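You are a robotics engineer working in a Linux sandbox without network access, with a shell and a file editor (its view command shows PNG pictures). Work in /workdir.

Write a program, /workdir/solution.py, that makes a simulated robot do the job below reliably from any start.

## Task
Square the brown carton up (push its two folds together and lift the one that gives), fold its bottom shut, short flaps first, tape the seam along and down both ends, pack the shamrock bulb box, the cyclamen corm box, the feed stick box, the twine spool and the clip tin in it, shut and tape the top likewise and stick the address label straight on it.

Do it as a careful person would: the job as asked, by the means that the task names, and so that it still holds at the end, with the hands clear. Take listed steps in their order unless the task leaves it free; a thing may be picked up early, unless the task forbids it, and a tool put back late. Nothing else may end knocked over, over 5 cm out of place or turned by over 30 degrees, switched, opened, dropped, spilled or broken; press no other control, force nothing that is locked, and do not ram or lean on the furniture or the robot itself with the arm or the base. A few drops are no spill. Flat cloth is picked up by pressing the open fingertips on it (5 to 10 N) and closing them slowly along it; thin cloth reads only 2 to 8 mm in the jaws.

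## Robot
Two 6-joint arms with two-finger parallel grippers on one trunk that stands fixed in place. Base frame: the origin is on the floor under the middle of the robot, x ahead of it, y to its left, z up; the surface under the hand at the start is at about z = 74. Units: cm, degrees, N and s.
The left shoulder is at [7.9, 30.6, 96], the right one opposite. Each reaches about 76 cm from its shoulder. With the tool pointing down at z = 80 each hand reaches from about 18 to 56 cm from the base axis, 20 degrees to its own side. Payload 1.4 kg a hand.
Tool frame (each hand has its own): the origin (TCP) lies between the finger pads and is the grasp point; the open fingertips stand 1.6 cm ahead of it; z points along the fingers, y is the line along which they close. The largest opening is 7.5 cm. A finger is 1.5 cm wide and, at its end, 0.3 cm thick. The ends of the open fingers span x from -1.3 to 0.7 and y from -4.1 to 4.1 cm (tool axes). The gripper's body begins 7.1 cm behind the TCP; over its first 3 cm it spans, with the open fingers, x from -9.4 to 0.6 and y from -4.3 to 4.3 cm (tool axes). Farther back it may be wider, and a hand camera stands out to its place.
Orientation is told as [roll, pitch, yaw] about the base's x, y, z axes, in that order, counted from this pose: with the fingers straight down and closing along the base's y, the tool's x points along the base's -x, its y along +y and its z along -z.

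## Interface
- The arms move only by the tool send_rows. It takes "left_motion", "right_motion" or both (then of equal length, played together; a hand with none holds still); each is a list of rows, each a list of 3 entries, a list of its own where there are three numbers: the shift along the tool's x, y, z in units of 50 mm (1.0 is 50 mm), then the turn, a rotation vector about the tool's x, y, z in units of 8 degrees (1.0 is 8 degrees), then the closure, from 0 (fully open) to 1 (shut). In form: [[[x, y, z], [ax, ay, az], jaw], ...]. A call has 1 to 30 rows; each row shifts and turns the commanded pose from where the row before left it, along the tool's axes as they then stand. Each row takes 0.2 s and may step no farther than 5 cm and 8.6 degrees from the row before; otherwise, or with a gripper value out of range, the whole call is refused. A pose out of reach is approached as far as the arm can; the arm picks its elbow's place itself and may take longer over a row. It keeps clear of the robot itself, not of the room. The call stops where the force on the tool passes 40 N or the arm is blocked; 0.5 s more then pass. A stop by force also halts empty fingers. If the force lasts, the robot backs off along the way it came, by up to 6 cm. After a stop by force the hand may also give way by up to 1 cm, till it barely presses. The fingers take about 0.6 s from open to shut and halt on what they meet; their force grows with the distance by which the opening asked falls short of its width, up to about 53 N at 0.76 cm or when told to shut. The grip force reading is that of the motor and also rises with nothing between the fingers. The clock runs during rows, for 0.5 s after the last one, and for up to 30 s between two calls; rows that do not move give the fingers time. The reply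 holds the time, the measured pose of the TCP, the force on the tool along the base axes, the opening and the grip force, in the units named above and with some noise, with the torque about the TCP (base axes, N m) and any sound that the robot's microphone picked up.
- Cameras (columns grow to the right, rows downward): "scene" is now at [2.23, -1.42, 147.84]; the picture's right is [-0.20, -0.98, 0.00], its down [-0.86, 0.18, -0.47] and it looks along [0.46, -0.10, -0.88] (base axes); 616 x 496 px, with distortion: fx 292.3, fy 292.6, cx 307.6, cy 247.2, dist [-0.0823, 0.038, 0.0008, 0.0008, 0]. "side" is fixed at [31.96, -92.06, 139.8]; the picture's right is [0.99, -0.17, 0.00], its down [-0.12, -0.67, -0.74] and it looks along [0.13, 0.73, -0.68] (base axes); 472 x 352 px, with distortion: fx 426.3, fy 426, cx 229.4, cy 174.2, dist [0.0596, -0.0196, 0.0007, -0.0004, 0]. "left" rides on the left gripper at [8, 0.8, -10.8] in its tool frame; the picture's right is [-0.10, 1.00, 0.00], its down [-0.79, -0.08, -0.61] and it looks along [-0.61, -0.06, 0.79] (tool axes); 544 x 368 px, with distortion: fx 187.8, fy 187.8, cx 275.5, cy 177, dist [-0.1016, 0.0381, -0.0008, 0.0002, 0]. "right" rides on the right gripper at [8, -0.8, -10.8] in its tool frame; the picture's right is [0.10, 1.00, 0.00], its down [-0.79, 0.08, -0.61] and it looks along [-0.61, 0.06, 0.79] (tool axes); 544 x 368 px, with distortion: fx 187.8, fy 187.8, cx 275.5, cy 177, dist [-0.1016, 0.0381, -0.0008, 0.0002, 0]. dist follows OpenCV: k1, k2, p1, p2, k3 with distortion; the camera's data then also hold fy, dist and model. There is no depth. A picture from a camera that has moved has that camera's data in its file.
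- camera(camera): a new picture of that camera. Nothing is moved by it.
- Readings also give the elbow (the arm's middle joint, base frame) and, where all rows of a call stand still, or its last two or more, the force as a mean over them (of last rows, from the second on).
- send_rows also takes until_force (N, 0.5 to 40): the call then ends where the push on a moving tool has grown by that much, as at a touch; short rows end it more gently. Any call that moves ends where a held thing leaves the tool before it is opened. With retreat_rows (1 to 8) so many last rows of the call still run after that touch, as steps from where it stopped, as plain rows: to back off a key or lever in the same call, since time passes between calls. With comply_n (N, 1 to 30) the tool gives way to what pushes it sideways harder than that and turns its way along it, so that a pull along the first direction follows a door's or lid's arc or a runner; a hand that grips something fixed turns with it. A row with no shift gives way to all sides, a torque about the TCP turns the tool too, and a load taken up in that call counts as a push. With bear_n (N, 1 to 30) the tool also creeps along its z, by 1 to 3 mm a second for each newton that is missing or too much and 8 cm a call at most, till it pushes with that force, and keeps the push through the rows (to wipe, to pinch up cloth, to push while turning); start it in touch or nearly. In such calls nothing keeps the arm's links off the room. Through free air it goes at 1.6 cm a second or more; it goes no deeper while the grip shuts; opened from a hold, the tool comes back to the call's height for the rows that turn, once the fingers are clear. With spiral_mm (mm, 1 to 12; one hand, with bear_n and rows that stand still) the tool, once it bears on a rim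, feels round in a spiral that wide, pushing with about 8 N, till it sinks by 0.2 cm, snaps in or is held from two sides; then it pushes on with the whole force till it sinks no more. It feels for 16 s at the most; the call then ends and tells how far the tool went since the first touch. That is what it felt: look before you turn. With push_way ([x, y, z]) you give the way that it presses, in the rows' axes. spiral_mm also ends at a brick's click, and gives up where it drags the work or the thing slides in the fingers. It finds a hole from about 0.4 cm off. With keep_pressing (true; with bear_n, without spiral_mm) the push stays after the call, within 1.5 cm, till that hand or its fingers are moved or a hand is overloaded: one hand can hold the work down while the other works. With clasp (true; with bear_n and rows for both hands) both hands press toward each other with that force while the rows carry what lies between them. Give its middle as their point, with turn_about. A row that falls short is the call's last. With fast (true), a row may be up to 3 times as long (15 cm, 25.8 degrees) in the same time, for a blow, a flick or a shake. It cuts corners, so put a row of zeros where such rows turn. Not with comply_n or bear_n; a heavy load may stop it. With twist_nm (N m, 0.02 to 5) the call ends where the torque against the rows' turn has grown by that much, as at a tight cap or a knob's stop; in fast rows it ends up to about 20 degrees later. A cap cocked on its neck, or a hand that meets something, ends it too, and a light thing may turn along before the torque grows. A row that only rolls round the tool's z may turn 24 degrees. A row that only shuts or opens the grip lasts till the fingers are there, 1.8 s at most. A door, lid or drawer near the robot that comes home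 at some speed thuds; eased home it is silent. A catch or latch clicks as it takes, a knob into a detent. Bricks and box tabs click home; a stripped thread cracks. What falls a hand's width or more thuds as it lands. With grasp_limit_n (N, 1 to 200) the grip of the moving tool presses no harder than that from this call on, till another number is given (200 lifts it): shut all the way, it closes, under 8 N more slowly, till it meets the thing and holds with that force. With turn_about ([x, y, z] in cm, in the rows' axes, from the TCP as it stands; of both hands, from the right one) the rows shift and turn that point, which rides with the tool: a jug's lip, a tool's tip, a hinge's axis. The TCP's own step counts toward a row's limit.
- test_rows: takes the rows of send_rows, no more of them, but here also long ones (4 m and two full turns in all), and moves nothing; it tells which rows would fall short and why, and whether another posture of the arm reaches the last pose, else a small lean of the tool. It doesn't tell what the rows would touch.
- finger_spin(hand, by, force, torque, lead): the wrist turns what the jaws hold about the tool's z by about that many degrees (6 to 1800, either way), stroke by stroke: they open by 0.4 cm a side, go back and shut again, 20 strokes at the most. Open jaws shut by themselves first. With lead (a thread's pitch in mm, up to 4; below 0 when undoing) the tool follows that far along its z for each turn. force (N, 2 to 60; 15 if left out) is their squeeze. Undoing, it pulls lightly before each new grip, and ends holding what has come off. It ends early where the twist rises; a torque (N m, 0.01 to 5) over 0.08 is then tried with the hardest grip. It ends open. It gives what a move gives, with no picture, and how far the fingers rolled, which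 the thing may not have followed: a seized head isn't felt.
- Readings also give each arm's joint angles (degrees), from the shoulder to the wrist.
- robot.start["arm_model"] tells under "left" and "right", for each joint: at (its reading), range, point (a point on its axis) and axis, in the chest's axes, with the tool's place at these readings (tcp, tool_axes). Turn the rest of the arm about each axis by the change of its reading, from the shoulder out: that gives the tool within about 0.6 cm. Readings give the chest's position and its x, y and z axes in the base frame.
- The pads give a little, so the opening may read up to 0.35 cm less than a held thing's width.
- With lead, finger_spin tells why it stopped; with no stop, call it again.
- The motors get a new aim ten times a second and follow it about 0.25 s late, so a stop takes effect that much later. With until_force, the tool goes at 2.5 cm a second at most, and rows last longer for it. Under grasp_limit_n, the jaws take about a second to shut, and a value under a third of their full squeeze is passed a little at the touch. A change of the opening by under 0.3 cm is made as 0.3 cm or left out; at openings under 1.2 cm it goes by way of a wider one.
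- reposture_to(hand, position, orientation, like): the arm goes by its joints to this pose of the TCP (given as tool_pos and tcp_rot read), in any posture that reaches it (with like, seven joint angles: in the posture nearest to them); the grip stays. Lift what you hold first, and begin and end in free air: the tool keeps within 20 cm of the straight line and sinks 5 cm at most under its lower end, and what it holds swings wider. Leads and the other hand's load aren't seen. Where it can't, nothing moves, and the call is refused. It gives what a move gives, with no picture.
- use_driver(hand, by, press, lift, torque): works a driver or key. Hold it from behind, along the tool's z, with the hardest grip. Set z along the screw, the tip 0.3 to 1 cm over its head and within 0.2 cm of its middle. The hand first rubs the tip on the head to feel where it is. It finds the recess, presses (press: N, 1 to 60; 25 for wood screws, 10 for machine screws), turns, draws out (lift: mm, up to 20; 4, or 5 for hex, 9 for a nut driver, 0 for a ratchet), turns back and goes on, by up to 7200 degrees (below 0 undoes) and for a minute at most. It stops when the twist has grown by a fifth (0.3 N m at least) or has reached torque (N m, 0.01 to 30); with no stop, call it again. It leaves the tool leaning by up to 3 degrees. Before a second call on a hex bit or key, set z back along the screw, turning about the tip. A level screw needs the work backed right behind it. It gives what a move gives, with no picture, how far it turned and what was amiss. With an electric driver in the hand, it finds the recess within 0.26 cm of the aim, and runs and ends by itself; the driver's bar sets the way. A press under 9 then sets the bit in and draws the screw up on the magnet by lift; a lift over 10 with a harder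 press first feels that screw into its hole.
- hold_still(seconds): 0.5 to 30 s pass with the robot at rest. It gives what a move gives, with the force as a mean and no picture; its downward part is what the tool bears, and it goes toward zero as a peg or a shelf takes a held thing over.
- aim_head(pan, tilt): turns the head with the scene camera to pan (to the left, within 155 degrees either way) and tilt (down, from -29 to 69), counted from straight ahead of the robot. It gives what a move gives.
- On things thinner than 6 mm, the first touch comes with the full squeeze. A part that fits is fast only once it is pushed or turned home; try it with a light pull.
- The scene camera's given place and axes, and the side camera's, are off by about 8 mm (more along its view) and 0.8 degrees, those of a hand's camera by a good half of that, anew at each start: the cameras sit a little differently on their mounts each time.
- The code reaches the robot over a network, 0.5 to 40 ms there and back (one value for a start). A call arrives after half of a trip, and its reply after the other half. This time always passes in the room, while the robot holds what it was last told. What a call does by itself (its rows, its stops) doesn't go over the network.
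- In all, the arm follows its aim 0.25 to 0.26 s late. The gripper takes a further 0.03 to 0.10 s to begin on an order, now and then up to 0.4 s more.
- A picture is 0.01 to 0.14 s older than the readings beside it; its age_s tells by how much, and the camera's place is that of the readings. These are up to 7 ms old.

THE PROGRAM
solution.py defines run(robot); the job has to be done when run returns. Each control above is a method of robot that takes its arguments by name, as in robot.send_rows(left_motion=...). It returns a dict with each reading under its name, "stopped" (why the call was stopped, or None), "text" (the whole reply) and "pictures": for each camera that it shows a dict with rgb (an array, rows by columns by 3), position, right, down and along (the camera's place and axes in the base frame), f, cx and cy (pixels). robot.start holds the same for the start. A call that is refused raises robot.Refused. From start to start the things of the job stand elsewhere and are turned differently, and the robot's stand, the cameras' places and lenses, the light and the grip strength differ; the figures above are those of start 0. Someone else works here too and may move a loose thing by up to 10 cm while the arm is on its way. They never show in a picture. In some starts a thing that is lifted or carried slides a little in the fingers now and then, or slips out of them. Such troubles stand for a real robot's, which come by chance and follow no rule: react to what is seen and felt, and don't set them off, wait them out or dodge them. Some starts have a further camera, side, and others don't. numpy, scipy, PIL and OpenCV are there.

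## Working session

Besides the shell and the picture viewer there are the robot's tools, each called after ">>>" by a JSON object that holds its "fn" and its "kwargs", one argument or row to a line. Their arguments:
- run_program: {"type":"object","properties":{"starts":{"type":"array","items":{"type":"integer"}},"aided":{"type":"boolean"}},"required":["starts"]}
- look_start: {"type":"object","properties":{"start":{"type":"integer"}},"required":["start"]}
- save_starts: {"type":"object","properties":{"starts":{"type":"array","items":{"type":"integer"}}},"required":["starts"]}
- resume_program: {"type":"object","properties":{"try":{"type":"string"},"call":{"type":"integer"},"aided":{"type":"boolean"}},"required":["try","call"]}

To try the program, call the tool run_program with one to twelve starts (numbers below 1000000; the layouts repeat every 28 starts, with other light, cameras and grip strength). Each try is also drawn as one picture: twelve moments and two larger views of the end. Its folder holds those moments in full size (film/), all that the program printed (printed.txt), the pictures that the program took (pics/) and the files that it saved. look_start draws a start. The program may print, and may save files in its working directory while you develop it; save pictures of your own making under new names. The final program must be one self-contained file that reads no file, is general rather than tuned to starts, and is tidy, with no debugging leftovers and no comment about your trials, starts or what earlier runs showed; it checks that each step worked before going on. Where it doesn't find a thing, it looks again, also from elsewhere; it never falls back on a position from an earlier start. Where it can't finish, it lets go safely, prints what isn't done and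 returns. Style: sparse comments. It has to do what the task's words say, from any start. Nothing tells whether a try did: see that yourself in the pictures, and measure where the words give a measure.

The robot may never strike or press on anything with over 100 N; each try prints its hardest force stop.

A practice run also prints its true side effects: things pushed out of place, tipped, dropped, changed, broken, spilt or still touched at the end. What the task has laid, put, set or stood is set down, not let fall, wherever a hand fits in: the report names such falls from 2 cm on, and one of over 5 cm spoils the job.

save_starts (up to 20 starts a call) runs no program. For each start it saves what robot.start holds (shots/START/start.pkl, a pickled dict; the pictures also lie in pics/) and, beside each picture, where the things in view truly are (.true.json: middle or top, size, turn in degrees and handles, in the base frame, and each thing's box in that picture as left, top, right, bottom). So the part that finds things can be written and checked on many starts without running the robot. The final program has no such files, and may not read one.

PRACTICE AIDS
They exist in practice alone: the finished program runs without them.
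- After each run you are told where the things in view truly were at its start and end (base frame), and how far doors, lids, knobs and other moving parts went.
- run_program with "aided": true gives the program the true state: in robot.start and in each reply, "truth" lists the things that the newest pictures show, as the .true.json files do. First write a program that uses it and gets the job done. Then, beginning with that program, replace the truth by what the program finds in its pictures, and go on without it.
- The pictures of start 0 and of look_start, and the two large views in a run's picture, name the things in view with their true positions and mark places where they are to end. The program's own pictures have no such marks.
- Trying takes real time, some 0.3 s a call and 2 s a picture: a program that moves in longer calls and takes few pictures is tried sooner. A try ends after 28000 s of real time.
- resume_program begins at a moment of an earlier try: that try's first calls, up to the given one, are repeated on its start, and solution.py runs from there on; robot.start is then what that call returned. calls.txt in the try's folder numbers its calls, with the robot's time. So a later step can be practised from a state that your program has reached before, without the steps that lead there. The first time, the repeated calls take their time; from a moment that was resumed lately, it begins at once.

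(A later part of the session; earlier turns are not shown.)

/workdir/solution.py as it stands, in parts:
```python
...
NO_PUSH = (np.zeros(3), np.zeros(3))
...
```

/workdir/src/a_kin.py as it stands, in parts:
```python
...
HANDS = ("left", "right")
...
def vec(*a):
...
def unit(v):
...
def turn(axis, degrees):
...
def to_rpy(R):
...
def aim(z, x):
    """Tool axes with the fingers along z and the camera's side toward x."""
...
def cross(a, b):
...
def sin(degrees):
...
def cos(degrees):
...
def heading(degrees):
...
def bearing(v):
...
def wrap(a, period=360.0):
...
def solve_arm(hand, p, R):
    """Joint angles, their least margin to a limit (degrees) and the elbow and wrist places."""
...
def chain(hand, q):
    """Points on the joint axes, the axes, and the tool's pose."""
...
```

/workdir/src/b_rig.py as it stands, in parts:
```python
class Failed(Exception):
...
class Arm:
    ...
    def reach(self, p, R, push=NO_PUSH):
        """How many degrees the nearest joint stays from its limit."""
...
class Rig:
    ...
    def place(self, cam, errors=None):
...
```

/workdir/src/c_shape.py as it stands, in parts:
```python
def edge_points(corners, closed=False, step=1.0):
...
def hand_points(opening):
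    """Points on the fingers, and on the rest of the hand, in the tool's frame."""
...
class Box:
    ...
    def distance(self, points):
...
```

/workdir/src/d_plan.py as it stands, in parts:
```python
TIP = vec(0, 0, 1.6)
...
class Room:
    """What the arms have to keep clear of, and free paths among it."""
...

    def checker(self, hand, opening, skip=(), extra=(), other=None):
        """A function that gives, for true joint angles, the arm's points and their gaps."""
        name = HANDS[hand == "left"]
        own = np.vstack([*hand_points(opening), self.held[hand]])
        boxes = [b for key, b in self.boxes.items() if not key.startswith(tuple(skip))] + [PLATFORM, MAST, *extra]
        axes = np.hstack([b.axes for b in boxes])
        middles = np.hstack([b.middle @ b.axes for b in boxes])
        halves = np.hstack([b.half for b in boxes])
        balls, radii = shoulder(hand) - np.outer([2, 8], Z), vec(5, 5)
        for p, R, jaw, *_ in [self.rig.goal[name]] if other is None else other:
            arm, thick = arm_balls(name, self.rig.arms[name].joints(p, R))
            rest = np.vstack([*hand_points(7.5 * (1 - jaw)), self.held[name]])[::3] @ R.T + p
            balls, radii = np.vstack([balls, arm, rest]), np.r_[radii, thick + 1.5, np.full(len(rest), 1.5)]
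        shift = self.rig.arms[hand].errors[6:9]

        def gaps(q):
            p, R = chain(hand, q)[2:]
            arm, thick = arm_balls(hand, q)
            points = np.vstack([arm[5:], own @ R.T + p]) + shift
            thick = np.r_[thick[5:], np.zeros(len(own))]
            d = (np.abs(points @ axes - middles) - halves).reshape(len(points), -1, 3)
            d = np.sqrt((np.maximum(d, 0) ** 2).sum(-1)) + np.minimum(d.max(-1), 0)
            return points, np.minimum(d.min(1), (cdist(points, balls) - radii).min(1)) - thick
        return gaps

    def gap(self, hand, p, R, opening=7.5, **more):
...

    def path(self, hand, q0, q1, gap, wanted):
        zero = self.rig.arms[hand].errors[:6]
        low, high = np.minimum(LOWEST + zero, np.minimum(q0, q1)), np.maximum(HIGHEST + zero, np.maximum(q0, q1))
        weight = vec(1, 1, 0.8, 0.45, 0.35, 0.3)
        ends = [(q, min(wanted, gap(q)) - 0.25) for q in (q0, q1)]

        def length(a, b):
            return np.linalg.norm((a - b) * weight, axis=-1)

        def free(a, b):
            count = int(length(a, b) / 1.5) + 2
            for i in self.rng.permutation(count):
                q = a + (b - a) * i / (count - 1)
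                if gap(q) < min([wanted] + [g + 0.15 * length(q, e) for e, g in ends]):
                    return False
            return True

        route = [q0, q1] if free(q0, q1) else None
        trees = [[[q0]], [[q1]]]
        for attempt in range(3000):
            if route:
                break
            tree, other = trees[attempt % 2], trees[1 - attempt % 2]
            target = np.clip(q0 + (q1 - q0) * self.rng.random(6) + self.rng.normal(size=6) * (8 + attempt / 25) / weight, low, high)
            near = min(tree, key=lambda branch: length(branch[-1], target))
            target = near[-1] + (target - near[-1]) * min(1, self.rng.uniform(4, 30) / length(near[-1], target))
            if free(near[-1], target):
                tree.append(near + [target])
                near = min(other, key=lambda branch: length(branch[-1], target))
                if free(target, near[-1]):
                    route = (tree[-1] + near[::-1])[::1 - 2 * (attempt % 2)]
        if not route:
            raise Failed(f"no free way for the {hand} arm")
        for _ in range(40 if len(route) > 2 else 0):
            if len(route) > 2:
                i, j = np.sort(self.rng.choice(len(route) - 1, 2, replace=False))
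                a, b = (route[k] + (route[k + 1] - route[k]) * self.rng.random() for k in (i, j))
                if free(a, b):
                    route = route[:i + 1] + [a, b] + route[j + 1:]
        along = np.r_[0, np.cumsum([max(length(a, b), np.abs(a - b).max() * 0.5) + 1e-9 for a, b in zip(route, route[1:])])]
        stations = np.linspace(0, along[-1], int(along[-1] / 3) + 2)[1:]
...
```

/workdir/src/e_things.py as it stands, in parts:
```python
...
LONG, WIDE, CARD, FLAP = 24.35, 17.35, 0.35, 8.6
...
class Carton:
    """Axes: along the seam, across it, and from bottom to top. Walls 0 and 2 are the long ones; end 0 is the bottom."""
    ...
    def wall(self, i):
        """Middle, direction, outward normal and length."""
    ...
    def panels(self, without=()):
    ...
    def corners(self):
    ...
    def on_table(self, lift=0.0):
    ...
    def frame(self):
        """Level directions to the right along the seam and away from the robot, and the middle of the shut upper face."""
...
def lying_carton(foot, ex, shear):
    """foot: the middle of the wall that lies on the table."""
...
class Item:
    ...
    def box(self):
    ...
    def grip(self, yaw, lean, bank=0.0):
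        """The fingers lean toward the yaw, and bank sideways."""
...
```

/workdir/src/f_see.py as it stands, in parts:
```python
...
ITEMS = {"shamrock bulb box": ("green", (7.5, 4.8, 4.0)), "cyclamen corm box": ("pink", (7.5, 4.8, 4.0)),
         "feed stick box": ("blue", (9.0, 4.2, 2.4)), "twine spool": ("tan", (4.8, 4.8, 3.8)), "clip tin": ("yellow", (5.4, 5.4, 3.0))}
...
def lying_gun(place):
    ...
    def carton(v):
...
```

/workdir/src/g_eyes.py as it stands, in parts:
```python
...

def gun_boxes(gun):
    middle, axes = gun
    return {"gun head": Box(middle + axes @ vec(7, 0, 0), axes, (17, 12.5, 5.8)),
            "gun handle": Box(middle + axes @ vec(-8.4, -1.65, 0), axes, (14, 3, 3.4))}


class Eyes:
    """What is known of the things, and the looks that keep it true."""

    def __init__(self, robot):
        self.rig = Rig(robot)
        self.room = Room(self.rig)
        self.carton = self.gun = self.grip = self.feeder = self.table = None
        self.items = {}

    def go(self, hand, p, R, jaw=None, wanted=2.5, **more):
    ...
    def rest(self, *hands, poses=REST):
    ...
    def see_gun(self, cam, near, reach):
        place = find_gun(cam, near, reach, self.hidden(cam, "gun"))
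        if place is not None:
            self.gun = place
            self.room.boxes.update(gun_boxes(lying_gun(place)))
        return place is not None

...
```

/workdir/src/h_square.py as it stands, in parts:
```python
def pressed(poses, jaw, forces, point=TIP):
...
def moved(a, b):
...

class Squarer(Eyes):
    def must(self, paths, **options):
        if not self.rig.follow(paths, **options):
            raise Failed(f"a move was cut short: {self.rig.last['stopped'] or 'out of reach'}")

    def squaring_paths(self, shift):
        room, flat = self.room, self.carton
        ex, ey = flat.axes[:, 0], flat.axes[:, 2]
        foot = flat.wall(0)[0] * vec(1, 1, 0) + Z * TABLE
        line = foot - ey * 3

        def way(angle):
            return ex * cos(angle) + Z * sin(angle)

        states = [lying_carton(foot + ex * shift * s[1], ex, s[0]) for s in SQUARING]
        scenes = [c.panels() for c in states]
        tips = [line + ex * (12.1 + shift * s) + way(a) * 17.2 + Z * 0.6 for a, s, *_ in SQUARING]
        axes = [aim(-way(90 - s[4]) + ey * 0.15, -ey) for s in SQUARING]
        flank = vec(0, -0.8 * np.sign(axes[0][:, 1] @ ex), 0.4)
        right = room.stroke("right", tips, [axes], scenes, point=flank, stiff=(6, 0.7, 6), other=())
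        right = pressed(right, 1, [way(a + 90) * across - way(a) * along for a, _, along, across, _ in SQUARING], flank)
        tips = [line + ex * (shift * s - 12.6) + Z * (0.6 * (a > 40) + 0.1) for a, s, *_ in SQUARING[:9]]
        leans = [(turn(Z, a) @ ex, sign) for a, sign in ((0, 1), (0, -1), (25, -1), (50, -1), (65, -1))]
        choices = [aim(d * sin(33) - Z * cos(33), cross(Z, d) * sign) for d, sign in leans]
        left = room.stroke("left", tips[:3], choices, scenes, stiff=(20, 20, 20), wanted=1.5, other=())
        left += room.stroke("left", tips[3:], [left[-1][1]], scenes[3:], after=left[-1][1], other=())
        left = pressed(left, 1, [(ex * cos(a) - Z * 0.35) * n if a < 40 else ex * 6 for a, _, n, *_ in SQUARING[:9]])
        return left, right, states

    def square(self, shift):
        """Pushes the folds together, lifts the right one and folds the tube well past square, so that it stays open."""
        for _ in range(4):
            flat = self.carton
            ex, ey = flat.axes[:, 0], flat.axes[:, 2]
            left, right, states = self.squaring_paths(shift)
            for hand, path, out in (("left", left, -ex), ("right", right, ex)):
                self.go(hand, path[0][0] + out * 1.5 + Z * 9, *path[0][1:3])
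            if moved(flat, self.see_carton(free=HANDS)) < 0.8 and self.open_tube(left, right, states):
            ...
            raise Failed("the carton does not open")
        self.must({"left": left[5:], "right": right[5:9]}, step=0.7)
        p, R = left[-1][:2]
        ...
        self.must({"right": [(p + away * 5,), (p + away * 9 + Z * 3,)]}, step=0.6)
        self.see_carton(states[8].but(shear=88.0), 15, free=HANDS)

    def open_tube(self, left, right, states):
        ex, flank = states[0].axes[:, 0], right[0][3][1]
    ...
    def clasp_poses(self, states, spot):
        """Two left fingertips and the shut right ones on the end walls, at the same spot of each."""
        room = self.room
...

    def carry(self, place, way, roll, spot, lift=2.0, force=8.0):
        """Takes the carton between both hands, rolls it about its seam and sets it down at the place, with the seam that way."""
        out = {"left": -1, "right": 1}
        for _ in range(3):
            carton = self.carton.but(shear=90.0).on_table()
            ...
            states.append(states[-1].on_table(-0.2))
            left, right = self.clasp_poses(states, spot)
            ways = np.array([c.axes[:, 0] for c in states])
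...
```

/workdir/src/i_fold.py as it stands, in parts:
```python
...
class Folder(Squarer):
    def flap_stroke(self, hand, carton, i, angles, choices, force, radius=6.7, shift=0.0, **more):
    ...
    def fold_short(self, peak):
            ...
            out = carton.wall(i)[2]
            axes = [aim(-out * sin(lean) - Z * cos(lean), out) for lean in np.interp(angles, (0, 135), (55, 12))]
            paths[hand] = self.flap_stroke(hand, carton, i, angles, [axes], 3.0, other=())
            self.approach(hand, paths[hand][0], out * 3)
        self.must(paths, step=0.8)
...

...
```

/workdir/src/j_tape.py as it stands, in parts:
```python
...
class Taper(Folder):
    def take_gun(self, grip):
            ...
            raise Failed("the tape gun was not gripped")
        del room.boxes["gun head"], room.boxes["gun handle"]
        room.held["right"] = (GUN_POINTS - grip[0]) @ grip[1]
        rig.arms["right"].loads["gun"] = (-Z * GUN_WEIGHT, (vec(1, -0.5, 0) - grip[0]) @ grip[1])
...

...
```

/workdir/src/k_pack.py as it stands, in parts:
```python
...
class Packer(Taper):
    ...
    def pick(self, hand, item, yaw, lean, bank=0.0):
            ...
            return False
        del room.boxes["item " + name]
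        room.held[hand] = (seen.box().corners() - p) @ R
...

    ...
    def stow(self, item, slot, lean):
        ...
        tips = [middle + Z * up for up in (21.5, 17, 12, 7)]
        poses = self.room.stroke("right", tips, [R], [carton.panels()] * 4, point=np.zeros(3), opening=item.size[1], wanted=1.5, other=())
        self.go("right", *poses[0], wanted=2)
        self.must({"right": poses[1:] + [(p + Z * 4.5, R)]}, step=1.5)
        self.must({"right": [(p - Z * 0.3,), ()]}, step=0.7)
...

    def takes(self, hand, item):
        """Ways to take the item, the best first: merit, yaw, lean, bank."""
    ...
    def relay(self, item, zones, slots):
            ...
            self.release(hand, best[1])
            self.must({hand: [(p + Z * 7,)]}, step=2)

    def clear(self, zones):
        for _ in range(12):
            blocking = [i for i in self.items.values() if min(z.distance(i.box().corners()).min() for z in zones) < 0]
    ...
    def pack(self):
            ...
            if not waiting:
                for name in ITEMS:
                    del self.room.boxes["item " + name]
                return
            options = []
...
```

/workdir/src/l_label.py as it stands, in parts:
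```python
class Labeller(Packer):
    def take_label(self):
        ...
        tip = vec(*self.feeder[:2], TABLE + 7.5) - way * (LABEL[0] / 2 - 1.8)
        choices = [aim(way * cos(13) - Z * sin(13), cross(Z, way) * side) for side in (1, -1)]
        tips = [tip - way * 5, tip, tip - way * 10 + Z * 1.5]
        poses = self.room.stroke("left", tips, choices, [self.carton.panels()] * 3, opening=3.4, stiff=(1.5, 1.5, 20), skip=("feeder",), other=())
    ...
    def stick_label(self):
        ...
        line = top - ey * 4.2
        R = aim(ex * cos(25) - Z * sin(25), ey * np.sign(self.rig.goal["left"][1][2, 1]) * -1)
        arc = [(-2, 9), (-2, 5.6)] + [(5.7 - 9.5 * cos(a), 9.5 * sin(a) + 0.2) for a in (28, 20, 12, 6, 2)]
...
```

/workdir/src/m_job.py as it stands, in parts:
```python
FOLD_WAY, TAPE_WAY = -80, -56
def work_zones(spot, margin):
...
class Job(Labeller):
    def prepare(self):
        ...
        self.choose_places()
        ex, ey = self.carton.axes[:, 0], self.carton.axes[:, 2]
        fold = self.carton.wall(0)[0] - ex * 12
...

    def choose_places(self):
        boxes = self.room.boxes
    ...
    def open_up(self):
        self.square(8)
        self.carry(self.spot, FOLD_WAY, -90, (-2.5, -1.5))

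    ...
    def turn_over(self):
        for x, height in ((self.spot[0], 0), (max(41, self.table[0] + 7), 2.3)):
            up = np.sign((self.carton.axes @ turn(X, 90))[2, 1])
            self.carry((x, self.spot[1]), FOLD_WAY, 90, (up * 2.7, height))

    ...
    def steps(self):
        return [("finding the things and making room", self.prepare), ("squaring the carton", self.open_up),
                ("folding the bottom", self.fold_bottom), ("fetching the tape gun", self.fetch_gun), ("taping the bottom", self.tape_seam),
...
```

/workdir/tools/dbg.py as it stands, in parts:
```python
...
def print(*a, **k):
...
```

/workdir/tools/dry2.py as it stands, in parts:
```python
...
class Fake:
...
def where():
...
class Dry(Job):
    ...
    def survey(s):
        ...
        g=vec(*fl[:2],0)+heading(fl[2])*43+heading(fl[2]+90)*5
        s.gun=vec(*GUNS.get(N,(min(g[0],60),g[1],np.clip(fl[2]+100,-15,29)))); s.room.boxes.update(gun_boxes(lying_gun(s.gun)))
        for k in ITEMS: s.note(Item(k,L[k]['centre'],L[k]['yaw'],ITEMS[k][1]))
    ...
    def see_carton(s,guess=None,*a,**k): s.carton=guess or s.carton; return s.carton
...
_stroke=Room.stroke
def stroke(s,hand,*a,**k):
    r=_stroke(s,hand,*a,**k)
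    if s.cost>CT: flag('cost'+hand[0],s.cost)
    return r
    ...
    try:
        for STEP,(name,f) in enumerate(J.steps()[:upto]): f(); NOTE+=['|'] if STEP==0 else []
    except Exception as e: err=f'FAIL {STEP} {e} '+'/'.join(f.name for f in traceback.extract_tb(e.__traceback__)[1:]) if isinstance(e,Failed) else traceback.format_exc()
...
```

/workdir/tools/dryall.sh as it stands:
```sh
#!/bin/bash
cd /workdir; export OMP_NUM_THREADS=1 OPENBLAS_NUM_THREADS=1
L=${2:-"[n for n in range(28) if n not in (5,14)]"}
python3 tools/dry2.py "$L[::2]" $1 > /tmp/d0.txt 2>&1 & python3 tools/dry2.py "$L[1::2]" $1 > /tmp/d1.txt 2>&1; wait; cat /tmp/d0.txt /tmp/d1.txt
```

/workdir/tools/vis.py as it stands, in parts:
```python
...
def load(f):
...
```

```bash
cd /workdir && cat > tools/dry_more.py <<'E'
import warnings; warnings.simplefilter('ignore')
_path=Room.path
def path(s,hand,q0,q1,gap,wanted):
    try: return _path(s,hand,q0,q1,gap,wanted)
    except Failed:
        for q in (q0,q1):
            p,R=chain(hand,q)[2:]; pts=np.vstack([*hand_points(7.5*(1-J.rig.goal[hand][2]))])@R.T+p
            near=sorted((b.distance(pts).min().round(1),k) for k,b in list(s.boxes.items())+[(f'c{i}',b) for i,b in enumerate(J.carton.panels())])[:2]
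            print('   path',hand,q.round(),p.round(),round(gap(q),1),[(float(a),b) for a,b in near])
        raise
Room.path=path
E
python3 - <<'E'
s=open('/workdir/src/i_fold.py').read()
s=s.replace('''            axes = [aim(-out * sin(lean) - Z * cos(lean), out) for lean in np.interp(angles, (0, 135), (55, 12))]
            paths[hand] = self.flap_stroke(hand, carton, i, angles, [axes], 3.0, other=())
''','''            ways = [out * cos(a) - carton.frame()[1] * sin(a) for a in (0, 25, 45)]
            choices = [[aim(-way * sin(lean) - Z * cos(lean), way) for lean in np.interp(angles, (0, 135), (55, 12))] for way in ways]
            paths[hand] = self.flap_stroke(hand, carton, i, angles, choices, 3.0, other=())
''')
open('/workdir/src/i_fold.py','w').write(s)
E
tools/dryall.sh 3 "[0,2,27,12,10,22]"
```

```text
0: spot[ 44. -26.] park[  46.  -69. -112.] tw>35,12 cy>53,-4 | 13s 3min 
27: spot[ 46. -20.] park[  52.  -63. -100.] | 4s 2min 
   path left [-41.  53.  91. -14. -12. -81.] [ 45. -15.  80.] 0.3 [(0.4, 'feeder label'), (1.0, 'c10')]
   path left [ 40. -11. 105.  67.  -5.  14.] [ 26.  46. 102.] 14.6 [(29.4, 'item cyclamen corm box'), (30.6, 'table')]
10: spot[ 44. -26.] park[  46.  -69. -112.] cy>30,22 | 21s 1min FAIL 1 no free way for the left arm open_up/square/rest/go/travel/path/path
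     0:pick hitl feeder l 0.2; 0:pick hitl feeder 0.2; 1:squaring_paths costl 29; 1:open_tube hitl feeder l 0.3; 1:open_tube hitl feeder 1.6; 1:square hitl feeder l 0.3
2: spot[ 46. -20.] park[  52.  -63. -100.] tw>40,8 | 6s 2min 
     1:open_tube hitl cyclamen 0.2
   path right [ 66.  69.  38.  33. -33.  33.] [39. 25. 84.] -0.7 [(4.6, 'item cyclamen corm box'), (6.9, 'item feed stick box')]
   path right [-35.  65.  34.  79.  13. -35.] [ 46. -56.  85.] 5.8 [(5.8, 'gun head'), (8.3, 'table')]
12: spot[ 46. -20.] park[  52.  -63. -100.] sh>52,8 cy>40,26 | 14s 1min FAIL 1 no free way for the right arm open_up/square/go/travel/path/path
22: spot[ 44. -26.] park[  46.  -69. -112.] cy>30,26 | 8s 2min 
```

```bash
cd /workdir && python3 - <<'E'
s=open('src/d_plan.py').read()
s=s.replace("def path(self, hand, q0, q1, gap, wanted):","def path(self, hand, q0, q1, gap, wanted):\n        \"\"\"Joint angles along a way that keeps the wanted gap, or as much of it as the two ends allow.\"\"\"")
s=s.replace("[g + 0.15 * length(q, e) for e, g in ends]","[g + 0.06 * wanted * length(q, e) for e, g in ends]")
s=s.replace("for attempt in range(3000):","for attempt in range(1200):").replace("(8 + attempt / 25)","(8 + attempt / 15)")
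s=s.replace('''        if not route:
            raise''','''        if not route and wanted > 0.7:
            return self.path(hand, q0, q1, gap, wanted / 2)
        if not route:
            raise''')
s=s.replace("min(1, self.rng.uniform(4, 30) / length(near[-1], target))","min(1, self.rng.uniform(4, 30) / (length(near[-1], target) + 1e-9))")
open('src/d_plan.py','w').write(s)

s=open('src/g_eyes.py').read()
a=s.index('def gun_boxes'); b=s.index('class Eyes')
s=s[:a]+'''def gun_boxes(place):
    middle, axes = lying_gun(place)
    parts = {"roll": ((3.9, 1), 0, (10.5, 6.2, 5.8)), "roll across": ((3.9, 1), 90, (10.5, 6.2, 5.8)),
             "nose": ((10.5, -3.4), -20, (10, 5, 5.8)), "handle": ((-8.4, -1.65), 0, (14, 3, 3.4))}
    return {"gun " + key: Box(middle + axes @ vec(*at, 0), turn(Z, place[2] + yaw), size) for key, (at, yaw, size) in parts.items()}


'''+s[b:]
s=s.replace("gun_boxes(lying_gun(place))","gun_boxes(place)")
open('src/g_eyes.py','w').write(s)
s=open('src/j_tape.py').read()
s=s.replace("gun_boxes(lying_gun(place))","gun_boxes(place)").replace('''        del room.boxes["gun head"], room.boxes["gun handle"]
''','''        room.forget("gun")
''')
open('src/j_tape.py','w').write(s)
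s=open('src/d_plan.py').read()
s=s.replace('''    def checker(''','''    def forget(self, name):
        self.boxes = {key: box for key, box in self.boxes.items() if not key.startswith(name)}

    def checker(''')
open('src/d_plan.py','w').write(s)
s=open('src/k_pack.py').read()
s=s.replace('''                for name in ITEMS:
                    del self.room.boxes["item " + name]
''','''                self.room.forget("item")
''').replace('''        del room.boxes["item " + name]''','''        room.forget("item " + name)''')
s=s.replace('''            self.must({hand: [(p + Z * 7,)]}, step=2)

    def clear''','''            self.must({hand: [(p + Z * 7,)]}, step=2)
        self.rest("right")

    def clear''')
open('src/k_pack.py','w').write(s)
s=open('tools/dry2.py').read().replace("gun_boxes(lying_gun(s.gun))","gun_boxes(s.gun)"); open('tools/dry2.py','w').write(s)

s=open('src/h_square.py').read()
s=s.replace('''        scenes = [c.panels() for c in states]
        tips = {h: [c.middle + c.axes @ vec(side * (LONG + CARD) / 2, *spot) for c in states] for h, side in zip(HANDS, (-1, 1))}
''','''        outs = np.r_[3.5, np.zeros(len(states)), 3.5] + (LONG + CARD) / 2
        states = states[:1] + states + states[-1:]
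        scenes = [c.panels() for c in states]
        tips = {h: [c.middle + c.axes @ vec(side * out, *spot) for c, out in zip(states, outs)] for h, side in zip(HANDS, (-1, 1))}
''').replace("at the same spot of each.","at the same spot of each; first and last, short of them.").replace("        return left, right\n",'        return {"left": left, "right": right}\n')
a=s.index('        out = {"left": -1, "right": 1}\n'); s=s.replace('        out = {"left": -1, "right": 1}\n','')
a=s.index("            left, right = self.clasp_poses"); 
s=s[:a]+'''            poses = self.clasp_poses(states, spot)
            ways = np.array([c.axes[:, 0] for c in states])
            paths = {"left": pressed(poses["left"][1:-1], 0.25, ways * force), "right": pressed(poses["right"][1:-1], 1, -ways * force)}
            for h in HANDS:
                self.go(h, *poses[h][0], paths[h][0][2])
            if moved(self.carton, self.see_carton(free=HANDS)) < 1:
                break
        self.must({h: [paths[h][0][:3]] for h in HANDS}, step=0.7)
        self.must({h: [(None, None, None, (paths[h][0][3][0] * k / 5, TIP)) for k in range(1, 6)] for h in HANDS})
        self.must({h: paths[h][1:-1] for h in HANDS}, step=1.0, spin=4)
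        self.must({h: paths[h][-1:] for h in HANDS}, step=0.5)
        self.must({h: [(None, None, None, (paths[h][-1][3][0] * k / 4, TIP)) for k in (3, 2, 1, 0)] for h in HANDS})
        self.must({h: poses[h][-1:] for h in HANDS}, step=0.8)
        self.see_carton(states[-1].on_table(), free=HANDS)
'''
s=s.replace('''    def squaring_paths(self, shift):
        room, flat = self.room, self.carton
''','''    def squaring_paths(self, flat, shift, **more):
        """Both hands' paths, the tube's states, and how hard the hands are put to it."""
        room = self.room
''').replace("self.squaring_paths(shift)","self.squaring_paths(flat, shift)[:3]")
s=s.replace('''stiff=(6, 0.7, 6), other=())
''','''stiff=(6, 0.7, 6), other=(), **more)
        cost = room.cost
''').replace('''wanted=1.5, other=())
        left += room.stroke("left", tips[3:], [left[-1][1]], scenes[3:], after=left[-1][1], other=())
''','''wanted=1.5, other=(), **more)
        cost = max(cost, room.cost)
        left += room.stroke("left", tips[3:], [left[-1][1]], scenes[3:], after=left[-1][1], other=(), **more)
''').replace("return left, right, states\n","return left, right, states, max(cost, room.cost)\n")
open('src/h_square.py','w').write(s)
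s=open('src/m_job.py').read()
s=s.replace('''        for x, height in ((self.spot[0], 0), (max(41, self.table[0] + 7), 2.3)):
            up = np.sign((self.carton.axes @ turn(X, 90))[2, 1])
            self.carry((x, self.spot[1]), FOLD_WAY, 90, (up * 2.7, height))''','''        for x, way, height in ((self.spot[0], TAPE_WAY - 6, 0), (max(41, self.table[0] + 7), FOLD_WAY, 2.3)):
            up = np.sign((self.carton.axes @ turn(X, 90))[2, 1])
            self.carry((x, self.spot[1]), way, 90, (up * 2.7, height))''')
open('src/m_job.py','w').write(s)
E
cat > /tmp/q1.py <<'E'
import sys; sys.argv=['x','[]']
exec(open('/workdir/tools/dry2.py').read())
for N in [n for n in range(28) if n not in (5,14)]:
    fake=Fake(pickle.load(open(f'/workdir/shots/{N}/start.pkl','rb'))); J=Dry(fake); FL={}; NOTE=[]; STEP=0; J.survey(); CT=-1; out=[]
    cs=[]; 
    def stroke2(s,*a,**k): r=_stroke(s,*a,**k); cs.append(s.cost); return r
    Room.stroke=stroke2
    l,r,st,c=J.squaring_paths(J.carton,8,skip=('item',)); print(N,np.round(cs,1),'gap r %.1f l %.1f'%tuple(J.room.gap(h,*p[0][:2],0,skip=('item','table'),other=()) for h,p in (('right',r),('left',l))),end=' | ' if N%2==0 else '\n')
E
python3 /tmp/q1.py
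```

```text
0 [0.1 0.  1.1] gap r 2.3 l 9.5 | 1 [0.2 1.1 0.4] gap r 1.9 l 1.0
2 [0.1 0.  2. ] gap r 8.3 l 6.4 | 3 [0.1 0.  3.3] gap r 2.3 l 7.4
4 [0.1 0.  2. ] gap r 2.0 l 3.5 | 6 [0.1 2.3 0.1] gap r 2.3 l 0.7 | 7 [0.1 0.  2.8] gap r 2.3 l 3.5
8 [0.4 0.  0.1] gap r 0.3 l 8.4 | 9 [0.1 0.  0. ] gap r 1.5 l 1.8
10 [ 0.1 29.3  6.2] gap r 2.0 l -0.6 | 11 [0.1 0.  0.1] gap r 2.3 l 2.8
12 [0.1 0.  4.2] gap r 2.3 l 7.3 | 13 [ 0.1 19.   6. ] gap r 1.6 l -0.4
15 [ 0.2 60.  13.2] gap r 2.3 l -1.3
16 [0.1 0.  3.4] gap r 2.3 l 1.8 | 17 [0.1 2.4 0.1] gap r 2.4 l 0.7
18 [0.3 0.  1.1] gap r 1.3 l 5.2 | 19 [0.1 0.  1.4] gap r 2.3 l 1.7
20 [1. 0. 0.] gap r 0.3 l 6.7 | 21 [ 0.2 43.8 11.5] gap r 2.3 l -1.0
22 [0.1 0.  3.4] gap r 2.3 l 1.8 | 23 [0.1 0.  0.1] gap r 2.9 l 2.8
24 [0.1 0.  4.2] gap r 2.3 l 3.5 | 25 [0.4 0.  0.1] gap r 1.0 l 6.7
26 [0.1 0.  1.6] gap r 2.3 l 3.5 | 27 [0.1 0.  1.5] gap r 2.3 l 4.6
```

```bash
cd /workdir && cat > /tmp/q2.py <<'E'
import sys; sys.argv=['x','[]']
exec(open('/workdir/tools/dry2.py').read())
for N in [20,9,1]:
    fake=Fake(pickle.load(open(f'/workdir/shots/{N}/start.pkl','rb'))); J=Dry(fake); FL={}; NOTE=[]; STEP=0; J.survey(); CT=99
    l,r,st,c=J.squaring_paths(J.carton,8,skip=('item',)); p,R=r[0][:2]; P=np.vstack(hand_points(0.)); 
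    print(N,p,to_rpy(R),solve_arm('right',p,R)[0].round(),[(k,round(float(b.distance(P@R.T+p).min()),1),P[b.distance(P@R.T+p).argmin()]) for k,b in J.room.boxes.items() if 'gun' in k])
E
python3 /tmp/q2.py
```

```text
20 [ 52.66 -61.09  75.65] [  2.01 -28.28  21.87] [-37.  76.  34.  56.  25. -57.] [('gun roll', 0.7, array([ 0.6, -4.5, -6. ])), ('gun roll across', 0.3, array([ 0.7 , -2.8 , -5.35])), ('gun nose', 2.8, array([ 0.6, -4.5, -6. ])), ('gun handle', 7.4, array([  8.9,  -1.9, -10.4]))]
9 [ 42.77 -48.73  75.54] [ 10.9  -26.35  12.14] [-33.  43. 100.  26.  26. -45.] [('gun roll', 1.5, array([-5.8 , -2.16, -3.44])), ('gun roll across', 3.2, array([-7.22, -2.5 , -4.33])), ('gun nose', 7.9, array([-9.4, -4.5, -6. ])), ('gun handle', 1.9, array([ 0.6, -4.5, -6. ]))]
1 [ 34.57 -38.05  75.57] [ 10.11  -8.4  -18.49] [-21.  28. 126.  18.  10.  -3.] [('gun roll', 10.2, array([-9.4,  2.8, -5.3])), ('gun roll across', 12.2, array([-9.4,  2.8, -5.3])), ('gun nose', 17.8, array([-9.4, -2.8, -5.3])), ('gun handle', 1.9, array([-6.5, -2.4, -4. ]))]
```

```bash
cd /workdir && python3 - <<'E'
s=open('src/h_square.py').read()
s=s.replace('''        cost = room.cost
        right = pressed''','''        cost = 5 * room.cost
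        right = pressed''')
s=s.replace("return left, right, states, max(cost, room.cost)","return left, right, states, max(cost, room.cost / 1.5)")
s=s.replace("def squaring_paths(self, flat, shift, **more):","def squaring_paths(self, flat, **more):").replace("shift * s","SHIFT * s").replace("ex * shift * s[1]","ex * SHIFT * s[1]")
s=s.replace("\n\n\nclass Squarer","\nSHIFT = 8\n\n\nclass Squarer")
a=s.index("    def square(self"); b=s.index("        self.must({\"left\": left[5:]")
s=s[:a]+'''    def opening_place(self):
        """The flat carton as it lies or, if the hands lack room there, slid to the nearest place where they have it."""
        flat = self.carton
        best = (self.squaring_paths(flat, skip=("item",))[3], flat)
        if best[0] < 4:
            return flat
        foot, way = flat.wall(0)[0], bearing(flat.axes[:, 0])
        fixed = [box for key, box in self.room.boxes.items() if not key.startswith(("table", "item"))]
        shifts = product((0, -4, -8, -12), (0, -4, 4), (0, -90 - way, -80 - way))
        for dx, dy, yaw in sorted(shifts, key=lambda d: np.hypot(*d[:2]) + 0.3 * abs(d[2]))[1:]:
            half, there = (lying_carton(foot + vec(dx, dy, 0) * s, heading(way + yaw * s), 2) for s in (0.5, 1))
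            points = np.vstack([edge_points(box.corners()[[0, 2, 6, 4]], True, 2) for box in half.panels() + there.panels()])
            if foot[0] + dx > self.table[0] + 7 and points[:, 0].min() > 19 and min(box.distance(points).min() for box in fixed) > 1.2:
                best = min(best, (self.squaring_paths(there, skip=("item",))[3], there), key=lambda option: option[0])
                if best[0] < 2:
                    break
        return best[1]

    def slide(self, there):
        """Drags the flat carton under the right hand's open fingertips."""
        flat = self.carton
        tips = [c.wall(0)[0] + c.axes[:, 0] * 10.5 + Z * 1.1 for c in (flat, there)]
        choices = [[aim(c.axes[:, 2] * sin(lean) - Z * cos(lean), -c.axes[:, 2]) for c in (flat, there)] for lean in (15, 30)]
        start, end = self.room.stroke("right", tips, choices, opening=7.5, stiff=(20, 0.5, 20), skip=("table",), other=())
        self.rest("left")
        self.go("right", start[0] + Z * 5, start[1], 0)
        if moved(flat, self.see_carton(free=HANDS)) < 2:
            pull = -Z * 11 + unit(end[0] - start[0]) * 4
            self.must({"right": [start, (*start, 0, (-Z * 11, TIP)), (*start, 0, (pull, TIP)), end, (), (*end, 0, NO_PUSH)]}, step=0.8, spin=2.5)
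            self.must({"right": [(end[0] + Z * 6,)]})
            self.see_carton(there, reach=8, free=HANDS)

    def square(self):
        """Pushes the folds together, lifts the right one and folds the tube well past square, so that it stays open."""
        flat = self.carton
        ex, ey = flat.axes[:, 0], flat.axes[:, 2]
        left, right, states, _ = self.squaring_paths(flat)
        for hand, path, out in (("left", left, -ex), ("right", right, ex)):
            self.go(hand, path[0][0] + out * 1.5 + Z * 9, *path[0][1:3])
        if moved(flat, self.see_carton(free=HANDS)) > 0.8 or not self.open_tube(left, right, states):
            return False
'''+s[b:]
s=s.replace('''15, free=HANDS)
''','''15, free=HANDS)
        return True
''')
open('src/h_square.py','w').write(s)
s=open('src/m_job.py').read()
a=s.index("        ex, ey = self.carton.axes"); b=s.index("    def choose_places")
s=s[:a]+"\n"+s[b:]
s=s.replace('''        self.square(8)
''','''        for _ in range(9):
            flat = self.opening_place()
            axes, foot = flat.axes[:, [0, 2, 1]] * (1, 1, -1), flat.wall(0)[0]
            zones = [Box(foot + axes @ vec(-12, -3, 0), axes, (17, 14, 30)), Box(foot + axes @ vec(8.5, 0, 0), axes, (43.5, 29.5, 30))]
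            self.clear(work_zones(self.spot, 2.5) + zones)
            if flat is not self.carton:
                self.slide(flat)
            elif self.square():
                break
        else:
            raise Failed("the carton does not open")
''').replace("finding the things and making room","finding the things")
open('src/m_job.py','w').write(s)

s=open('src/l_label.py').read()
s=s.replace('''        choices = [aim(way * cos(13) - Z * sin(13), cross(Z, way) * side) for side in (1, -1)]
''','''        choices = [aim(way * cos(13) - Z * sin(13), cross(Z, way))]
''').replace("ey * np.sign(self.rig.goal[\"left\"][1][2, 1]) * -1)","ey)")
open('src/l_label.py','w').write(s)
s=open('tools/dry_more.py').read()
s+='''
def slide(s,there): NOTE.append(f"slide{(there.middle-s.carton.middle)[:2].round()}{bearing(there.axes[:,0])-bearing(s.carton.axes[:,0]):.0f}"); Job.slide(s,there)
Dry.slide=slide
'''
open('tools/dry_more.py','w').write(s)
s=open('tools/dry2.py').read().replace("if STEP==0 else","if STEP==1 else").replace("if s.cost>CT:","if s.cost>CT and 'opening_place' not in where():"); open('tools/dry2.py','w').write(s)
E
tools/dryall.sh 99 | sed 's/park\[[^]]*\]//; s/[0-9]*min//'
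```

```text
0: spot[ 44. -26.]  tw>35,12 cy>53,-4 | fe>35,-4 sh>35,-4 cl>35,-4 41s  
2: spot[ 46. -20.]  cy>40,2 tw>40,14 | cy>40,2 fe>40,2 sh>40,2 cl>40,2 35s  
     4:hold_shut reachr 4.2
4: spot[ 44. -17.]  cl>35,16 | fe>35,4 sh>35,4 cy>35,4 tw>35,4 36s  
7: spot[ 46. -19.]  cy>52,10 | sh>40,18 fe>40,4 tw>40,4 cl>40,4 47s  
     1:open_tube hitl cyclamen 0.3
9: spot[ 44. -17.]  sh>30,6 | cy>30,4 tw>30,4 cl>30,4 37s  
     5:carry hitl feeder 0.2
11: spot[ 44. -17.]  sh>35,28 | sh>35,12 fe>35,12 cl>35,12 cy>35,4 39s  
     5:carry hitl feeder l 0.2; 6:pick hitl feeder l 0.2
13: spot[ 44. -30.]  sh>35,-10 slide[-2. -0.]10 | fe>35,-6 cy>35,-10 41s  
     1:open_tube hitr gun roll 0.0
16: spot[ 44. -21.]  cy>33,30 | cy>33,0 sh>33,0 cl>30,-2 41s  
     4:go reachr 4.0; 5:carry hitl feeder l 0.1
18: spot[ 46. -18.]  sh>40,6 | sh>40,6 tw>40,6 cy>40,6 fe>40,2 cl>40,2 38s  
     1:open_tube hitr gun roll 0.2
20: spot[ 44. -32.]  sh>30,-0 slide[-2. -1.]-13 | cl>30,-12 35s  
     1:open_tube hitl cyclamen 0.2; 1:open_tube hitr gun roll 0.6; 2:fold_long reachr 6; 6:pick hitl feeder 0.9
22: spot[ 44. -26.]  cy>30,26 | fe>30,14 sh>33,-4 cl>30,-8 37s  
     5:carry hitl feeder l 0.2
24: spot[ 44. -23.]  cy>25,28 | cl>28,-2 fe>31,-2 40s  
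     5:go hitl feeder 0.1; 5:carry hitl feeder 0.1
26: spot[ 44. -17.]  fe>39,14 | tw>30,2 cy>30,6 cl>30,6 35s  
     5:carry hitl feeder l 0.1
1: spot[ 44. -17.]  cy>30,4 | sh>30,4 fe>30,4 cl>30,4 tw>30,2 38s  
     1:open_tube hitl feeder 0.3; 5:carry hitl shamrock 0.4; 6:pick hitl feeder 3.1; 6:pick hitl feeder l 0.2
3: spot[ 46. -19.]  cy>40,10 | tw>40,4 fe>40,4 sh>40,4 cl>40,4 38s  
6: spot[ 44. -28.]  cy>39,-6 | sh>30,-4 cl>30,-10 36s  
     5:carry hitl shamrock 0.4
8: spot[ 44. -17.]  fe>35,8 | cy>35,6 sh>35,6 cl>35,2 36s  
     1:open_tube hitr gun roll 1.1
10: spot[ 44. -26.]  cy>30,22 slide[ 5. -1.]35 | sh>33,-4 40s  
     1:pick hitl feeder l 0.2; 1:pick hitl feeder 0.2; 5:carry hitl feeder l 0.2
12: spot[ 46. -20.]  sh>52,8 cy>40,26 | cy>40,2 fe>40,2 tw>40,2 39s  
     4:hold_shut reachr 4.2
15: spot[ 44. -17.]  sh>35,12 slide[-1. -1.]22 | fe>35,6 cy>35,6 tw>35,2 41s  
17: spot[ 44. -25.]  | cl>30,-4 tw>30,-4 cy>30,-4 37s  
     6:pick hitl feeder l 0.2; 6:pick hitl feeder 0.4
19: spot[ 44. -17.]  tw>35,2 | sh>35,6 cy>35,6 fe>35,6 cl>35,6 36s  
21: spot[ 44. -17.]  slide[ 3. -1.]21 | fe>35,4 cy>35,4 cl>35,4 33s  
     1:open_tube hitl shamrock 0.3
23: spot[ 44. -17.]  cy>30,16 | sh>30,4 tw>30,4 cl>30,4 28s  
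     1:open_tube hitl cyclamen 0.0; 5:carry hitl cyclamen 0.0
25: spot[ 44. -19.]  cl>35,0 | fe>35,4 tw>35,4 sh>35,4 cy>35,4 35s  
     1:open_tube hitr gun roll 0.5; 4:hold_shut reachr 4.1; 5:carry hitl feeder l 0.0; 6:pick hitl feeder l 0.3; 6:pick hitl feeder 3.8; 6:go hitl feeder 0.2; 6:go hitl feeder l 0.2
27: spot[ 46. -20.]  | fe>40,0 sh>40,4 tw>40,4 cl>40,0 cy>40,4 32s  
     4:hold_shut reachr 4.2
```

```bash
cd /workdir && cat > /tmp/q3.py <<'E'
import sys; sys.argv=['x','[]']
exec(open('/workdir/tools/dry2.py').read())
for N in [n for n in range(28) if n not in (5,14)]:
    fake=Fake(pickle.load(open(f'/workdir/shots/{N}/start.pkl','rb'))); J=Dry(fake); FL={}; NOTE=[]; STEP=0; J.survey(); CT=99
    J.carton=Carton(vec(41,-30,79.3),turn(Z,-80),90,[[90]*4,[0]*4]); J.room.forget('item')
    for k,it in J.items.items():
        best=[]
        for h in HANDS:
            m,yaw,lean,bank=J.takes(h,it)[0]; p,R=it.grip(yaw,lean,bank); best.append((m,h,yaw,lean,bank,p,R))
        if max(b[0] for b in best)<0.3:
            m,h,yaw,lean,bank,p,R=max(best,key=lambda b:b[0])
            print(N,k[:4],it.middle[:2],round(it.yaw),'feeder',J.feeder.round(),h[0],f'm{m:.1f} yaw{wrap(yaw):.0f} lean{lean} bank{bank} reach',[round(J.rig.arms[h].reach(p+Z*u,R)) for u in (0,5)],'gap %.1f'%J.room.gap(h,p,R,7,skip=('table',),other=()))
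E
python3 /tmp/q3.py
```

```text
1 twin [73.2 20.1] -72 feeder [55. 17. 23.] l m-4.0 yaw-12 lean50 bank0 reach [20, 18] gap -2.8
10 cycl [45.5 -0.8] -97 feeder [54. -1.  6.] r m-0.7 yaw83 lean15 bank0 reach [43, 35] gap -0.1
11 cycl [43.5  8.4] -118 feeder [53.  8.  6.] l m-0.1 yaw-118 lean0 bank0 reach [36, 33] gap 0.3
13 cycl [67.8 10.3] -106 feeder [59. -6.  0.] l m-2.6 yaw-82 lean50 bank22 reach [25, 23] gap 9.1
17 cycl [47.6  2.2] -96 feeder [56. -1. -2.] r m-0.9 yaw84 lean15 bank0 reach [25, 19] gap -0.3
20 clip [69.2  1.3] 109 feeder [55. -7. -4.] l m-11.8 yaw-31 lean50 bank0 reach [1, -3] gap -0.4
22 cycl [43.8 -2.7] 130 feeder [54. -1.  0.] r m-0.0 yaw-26 lean50 bank0 reach [40, 40] gap 2.7
25 sham [45.1  9.9] 62 feeder [ 55.   5. -11.] l m-0.1 yaw-118 lean30 bank0 reach [19, 19] gap 0.8
25 cycl [72.7 14.5] 65 feeder [ 55.   5. -11.] l m-8.8 yaw41 lean50 bank-22 reach [13, 10] gap -3.3
27 cycl [64. 28.] -97 feeder [60.  4. -2.] l m-0.8 yaw63 lean30 bank-12 reach [33, 28] gap 3.0
```

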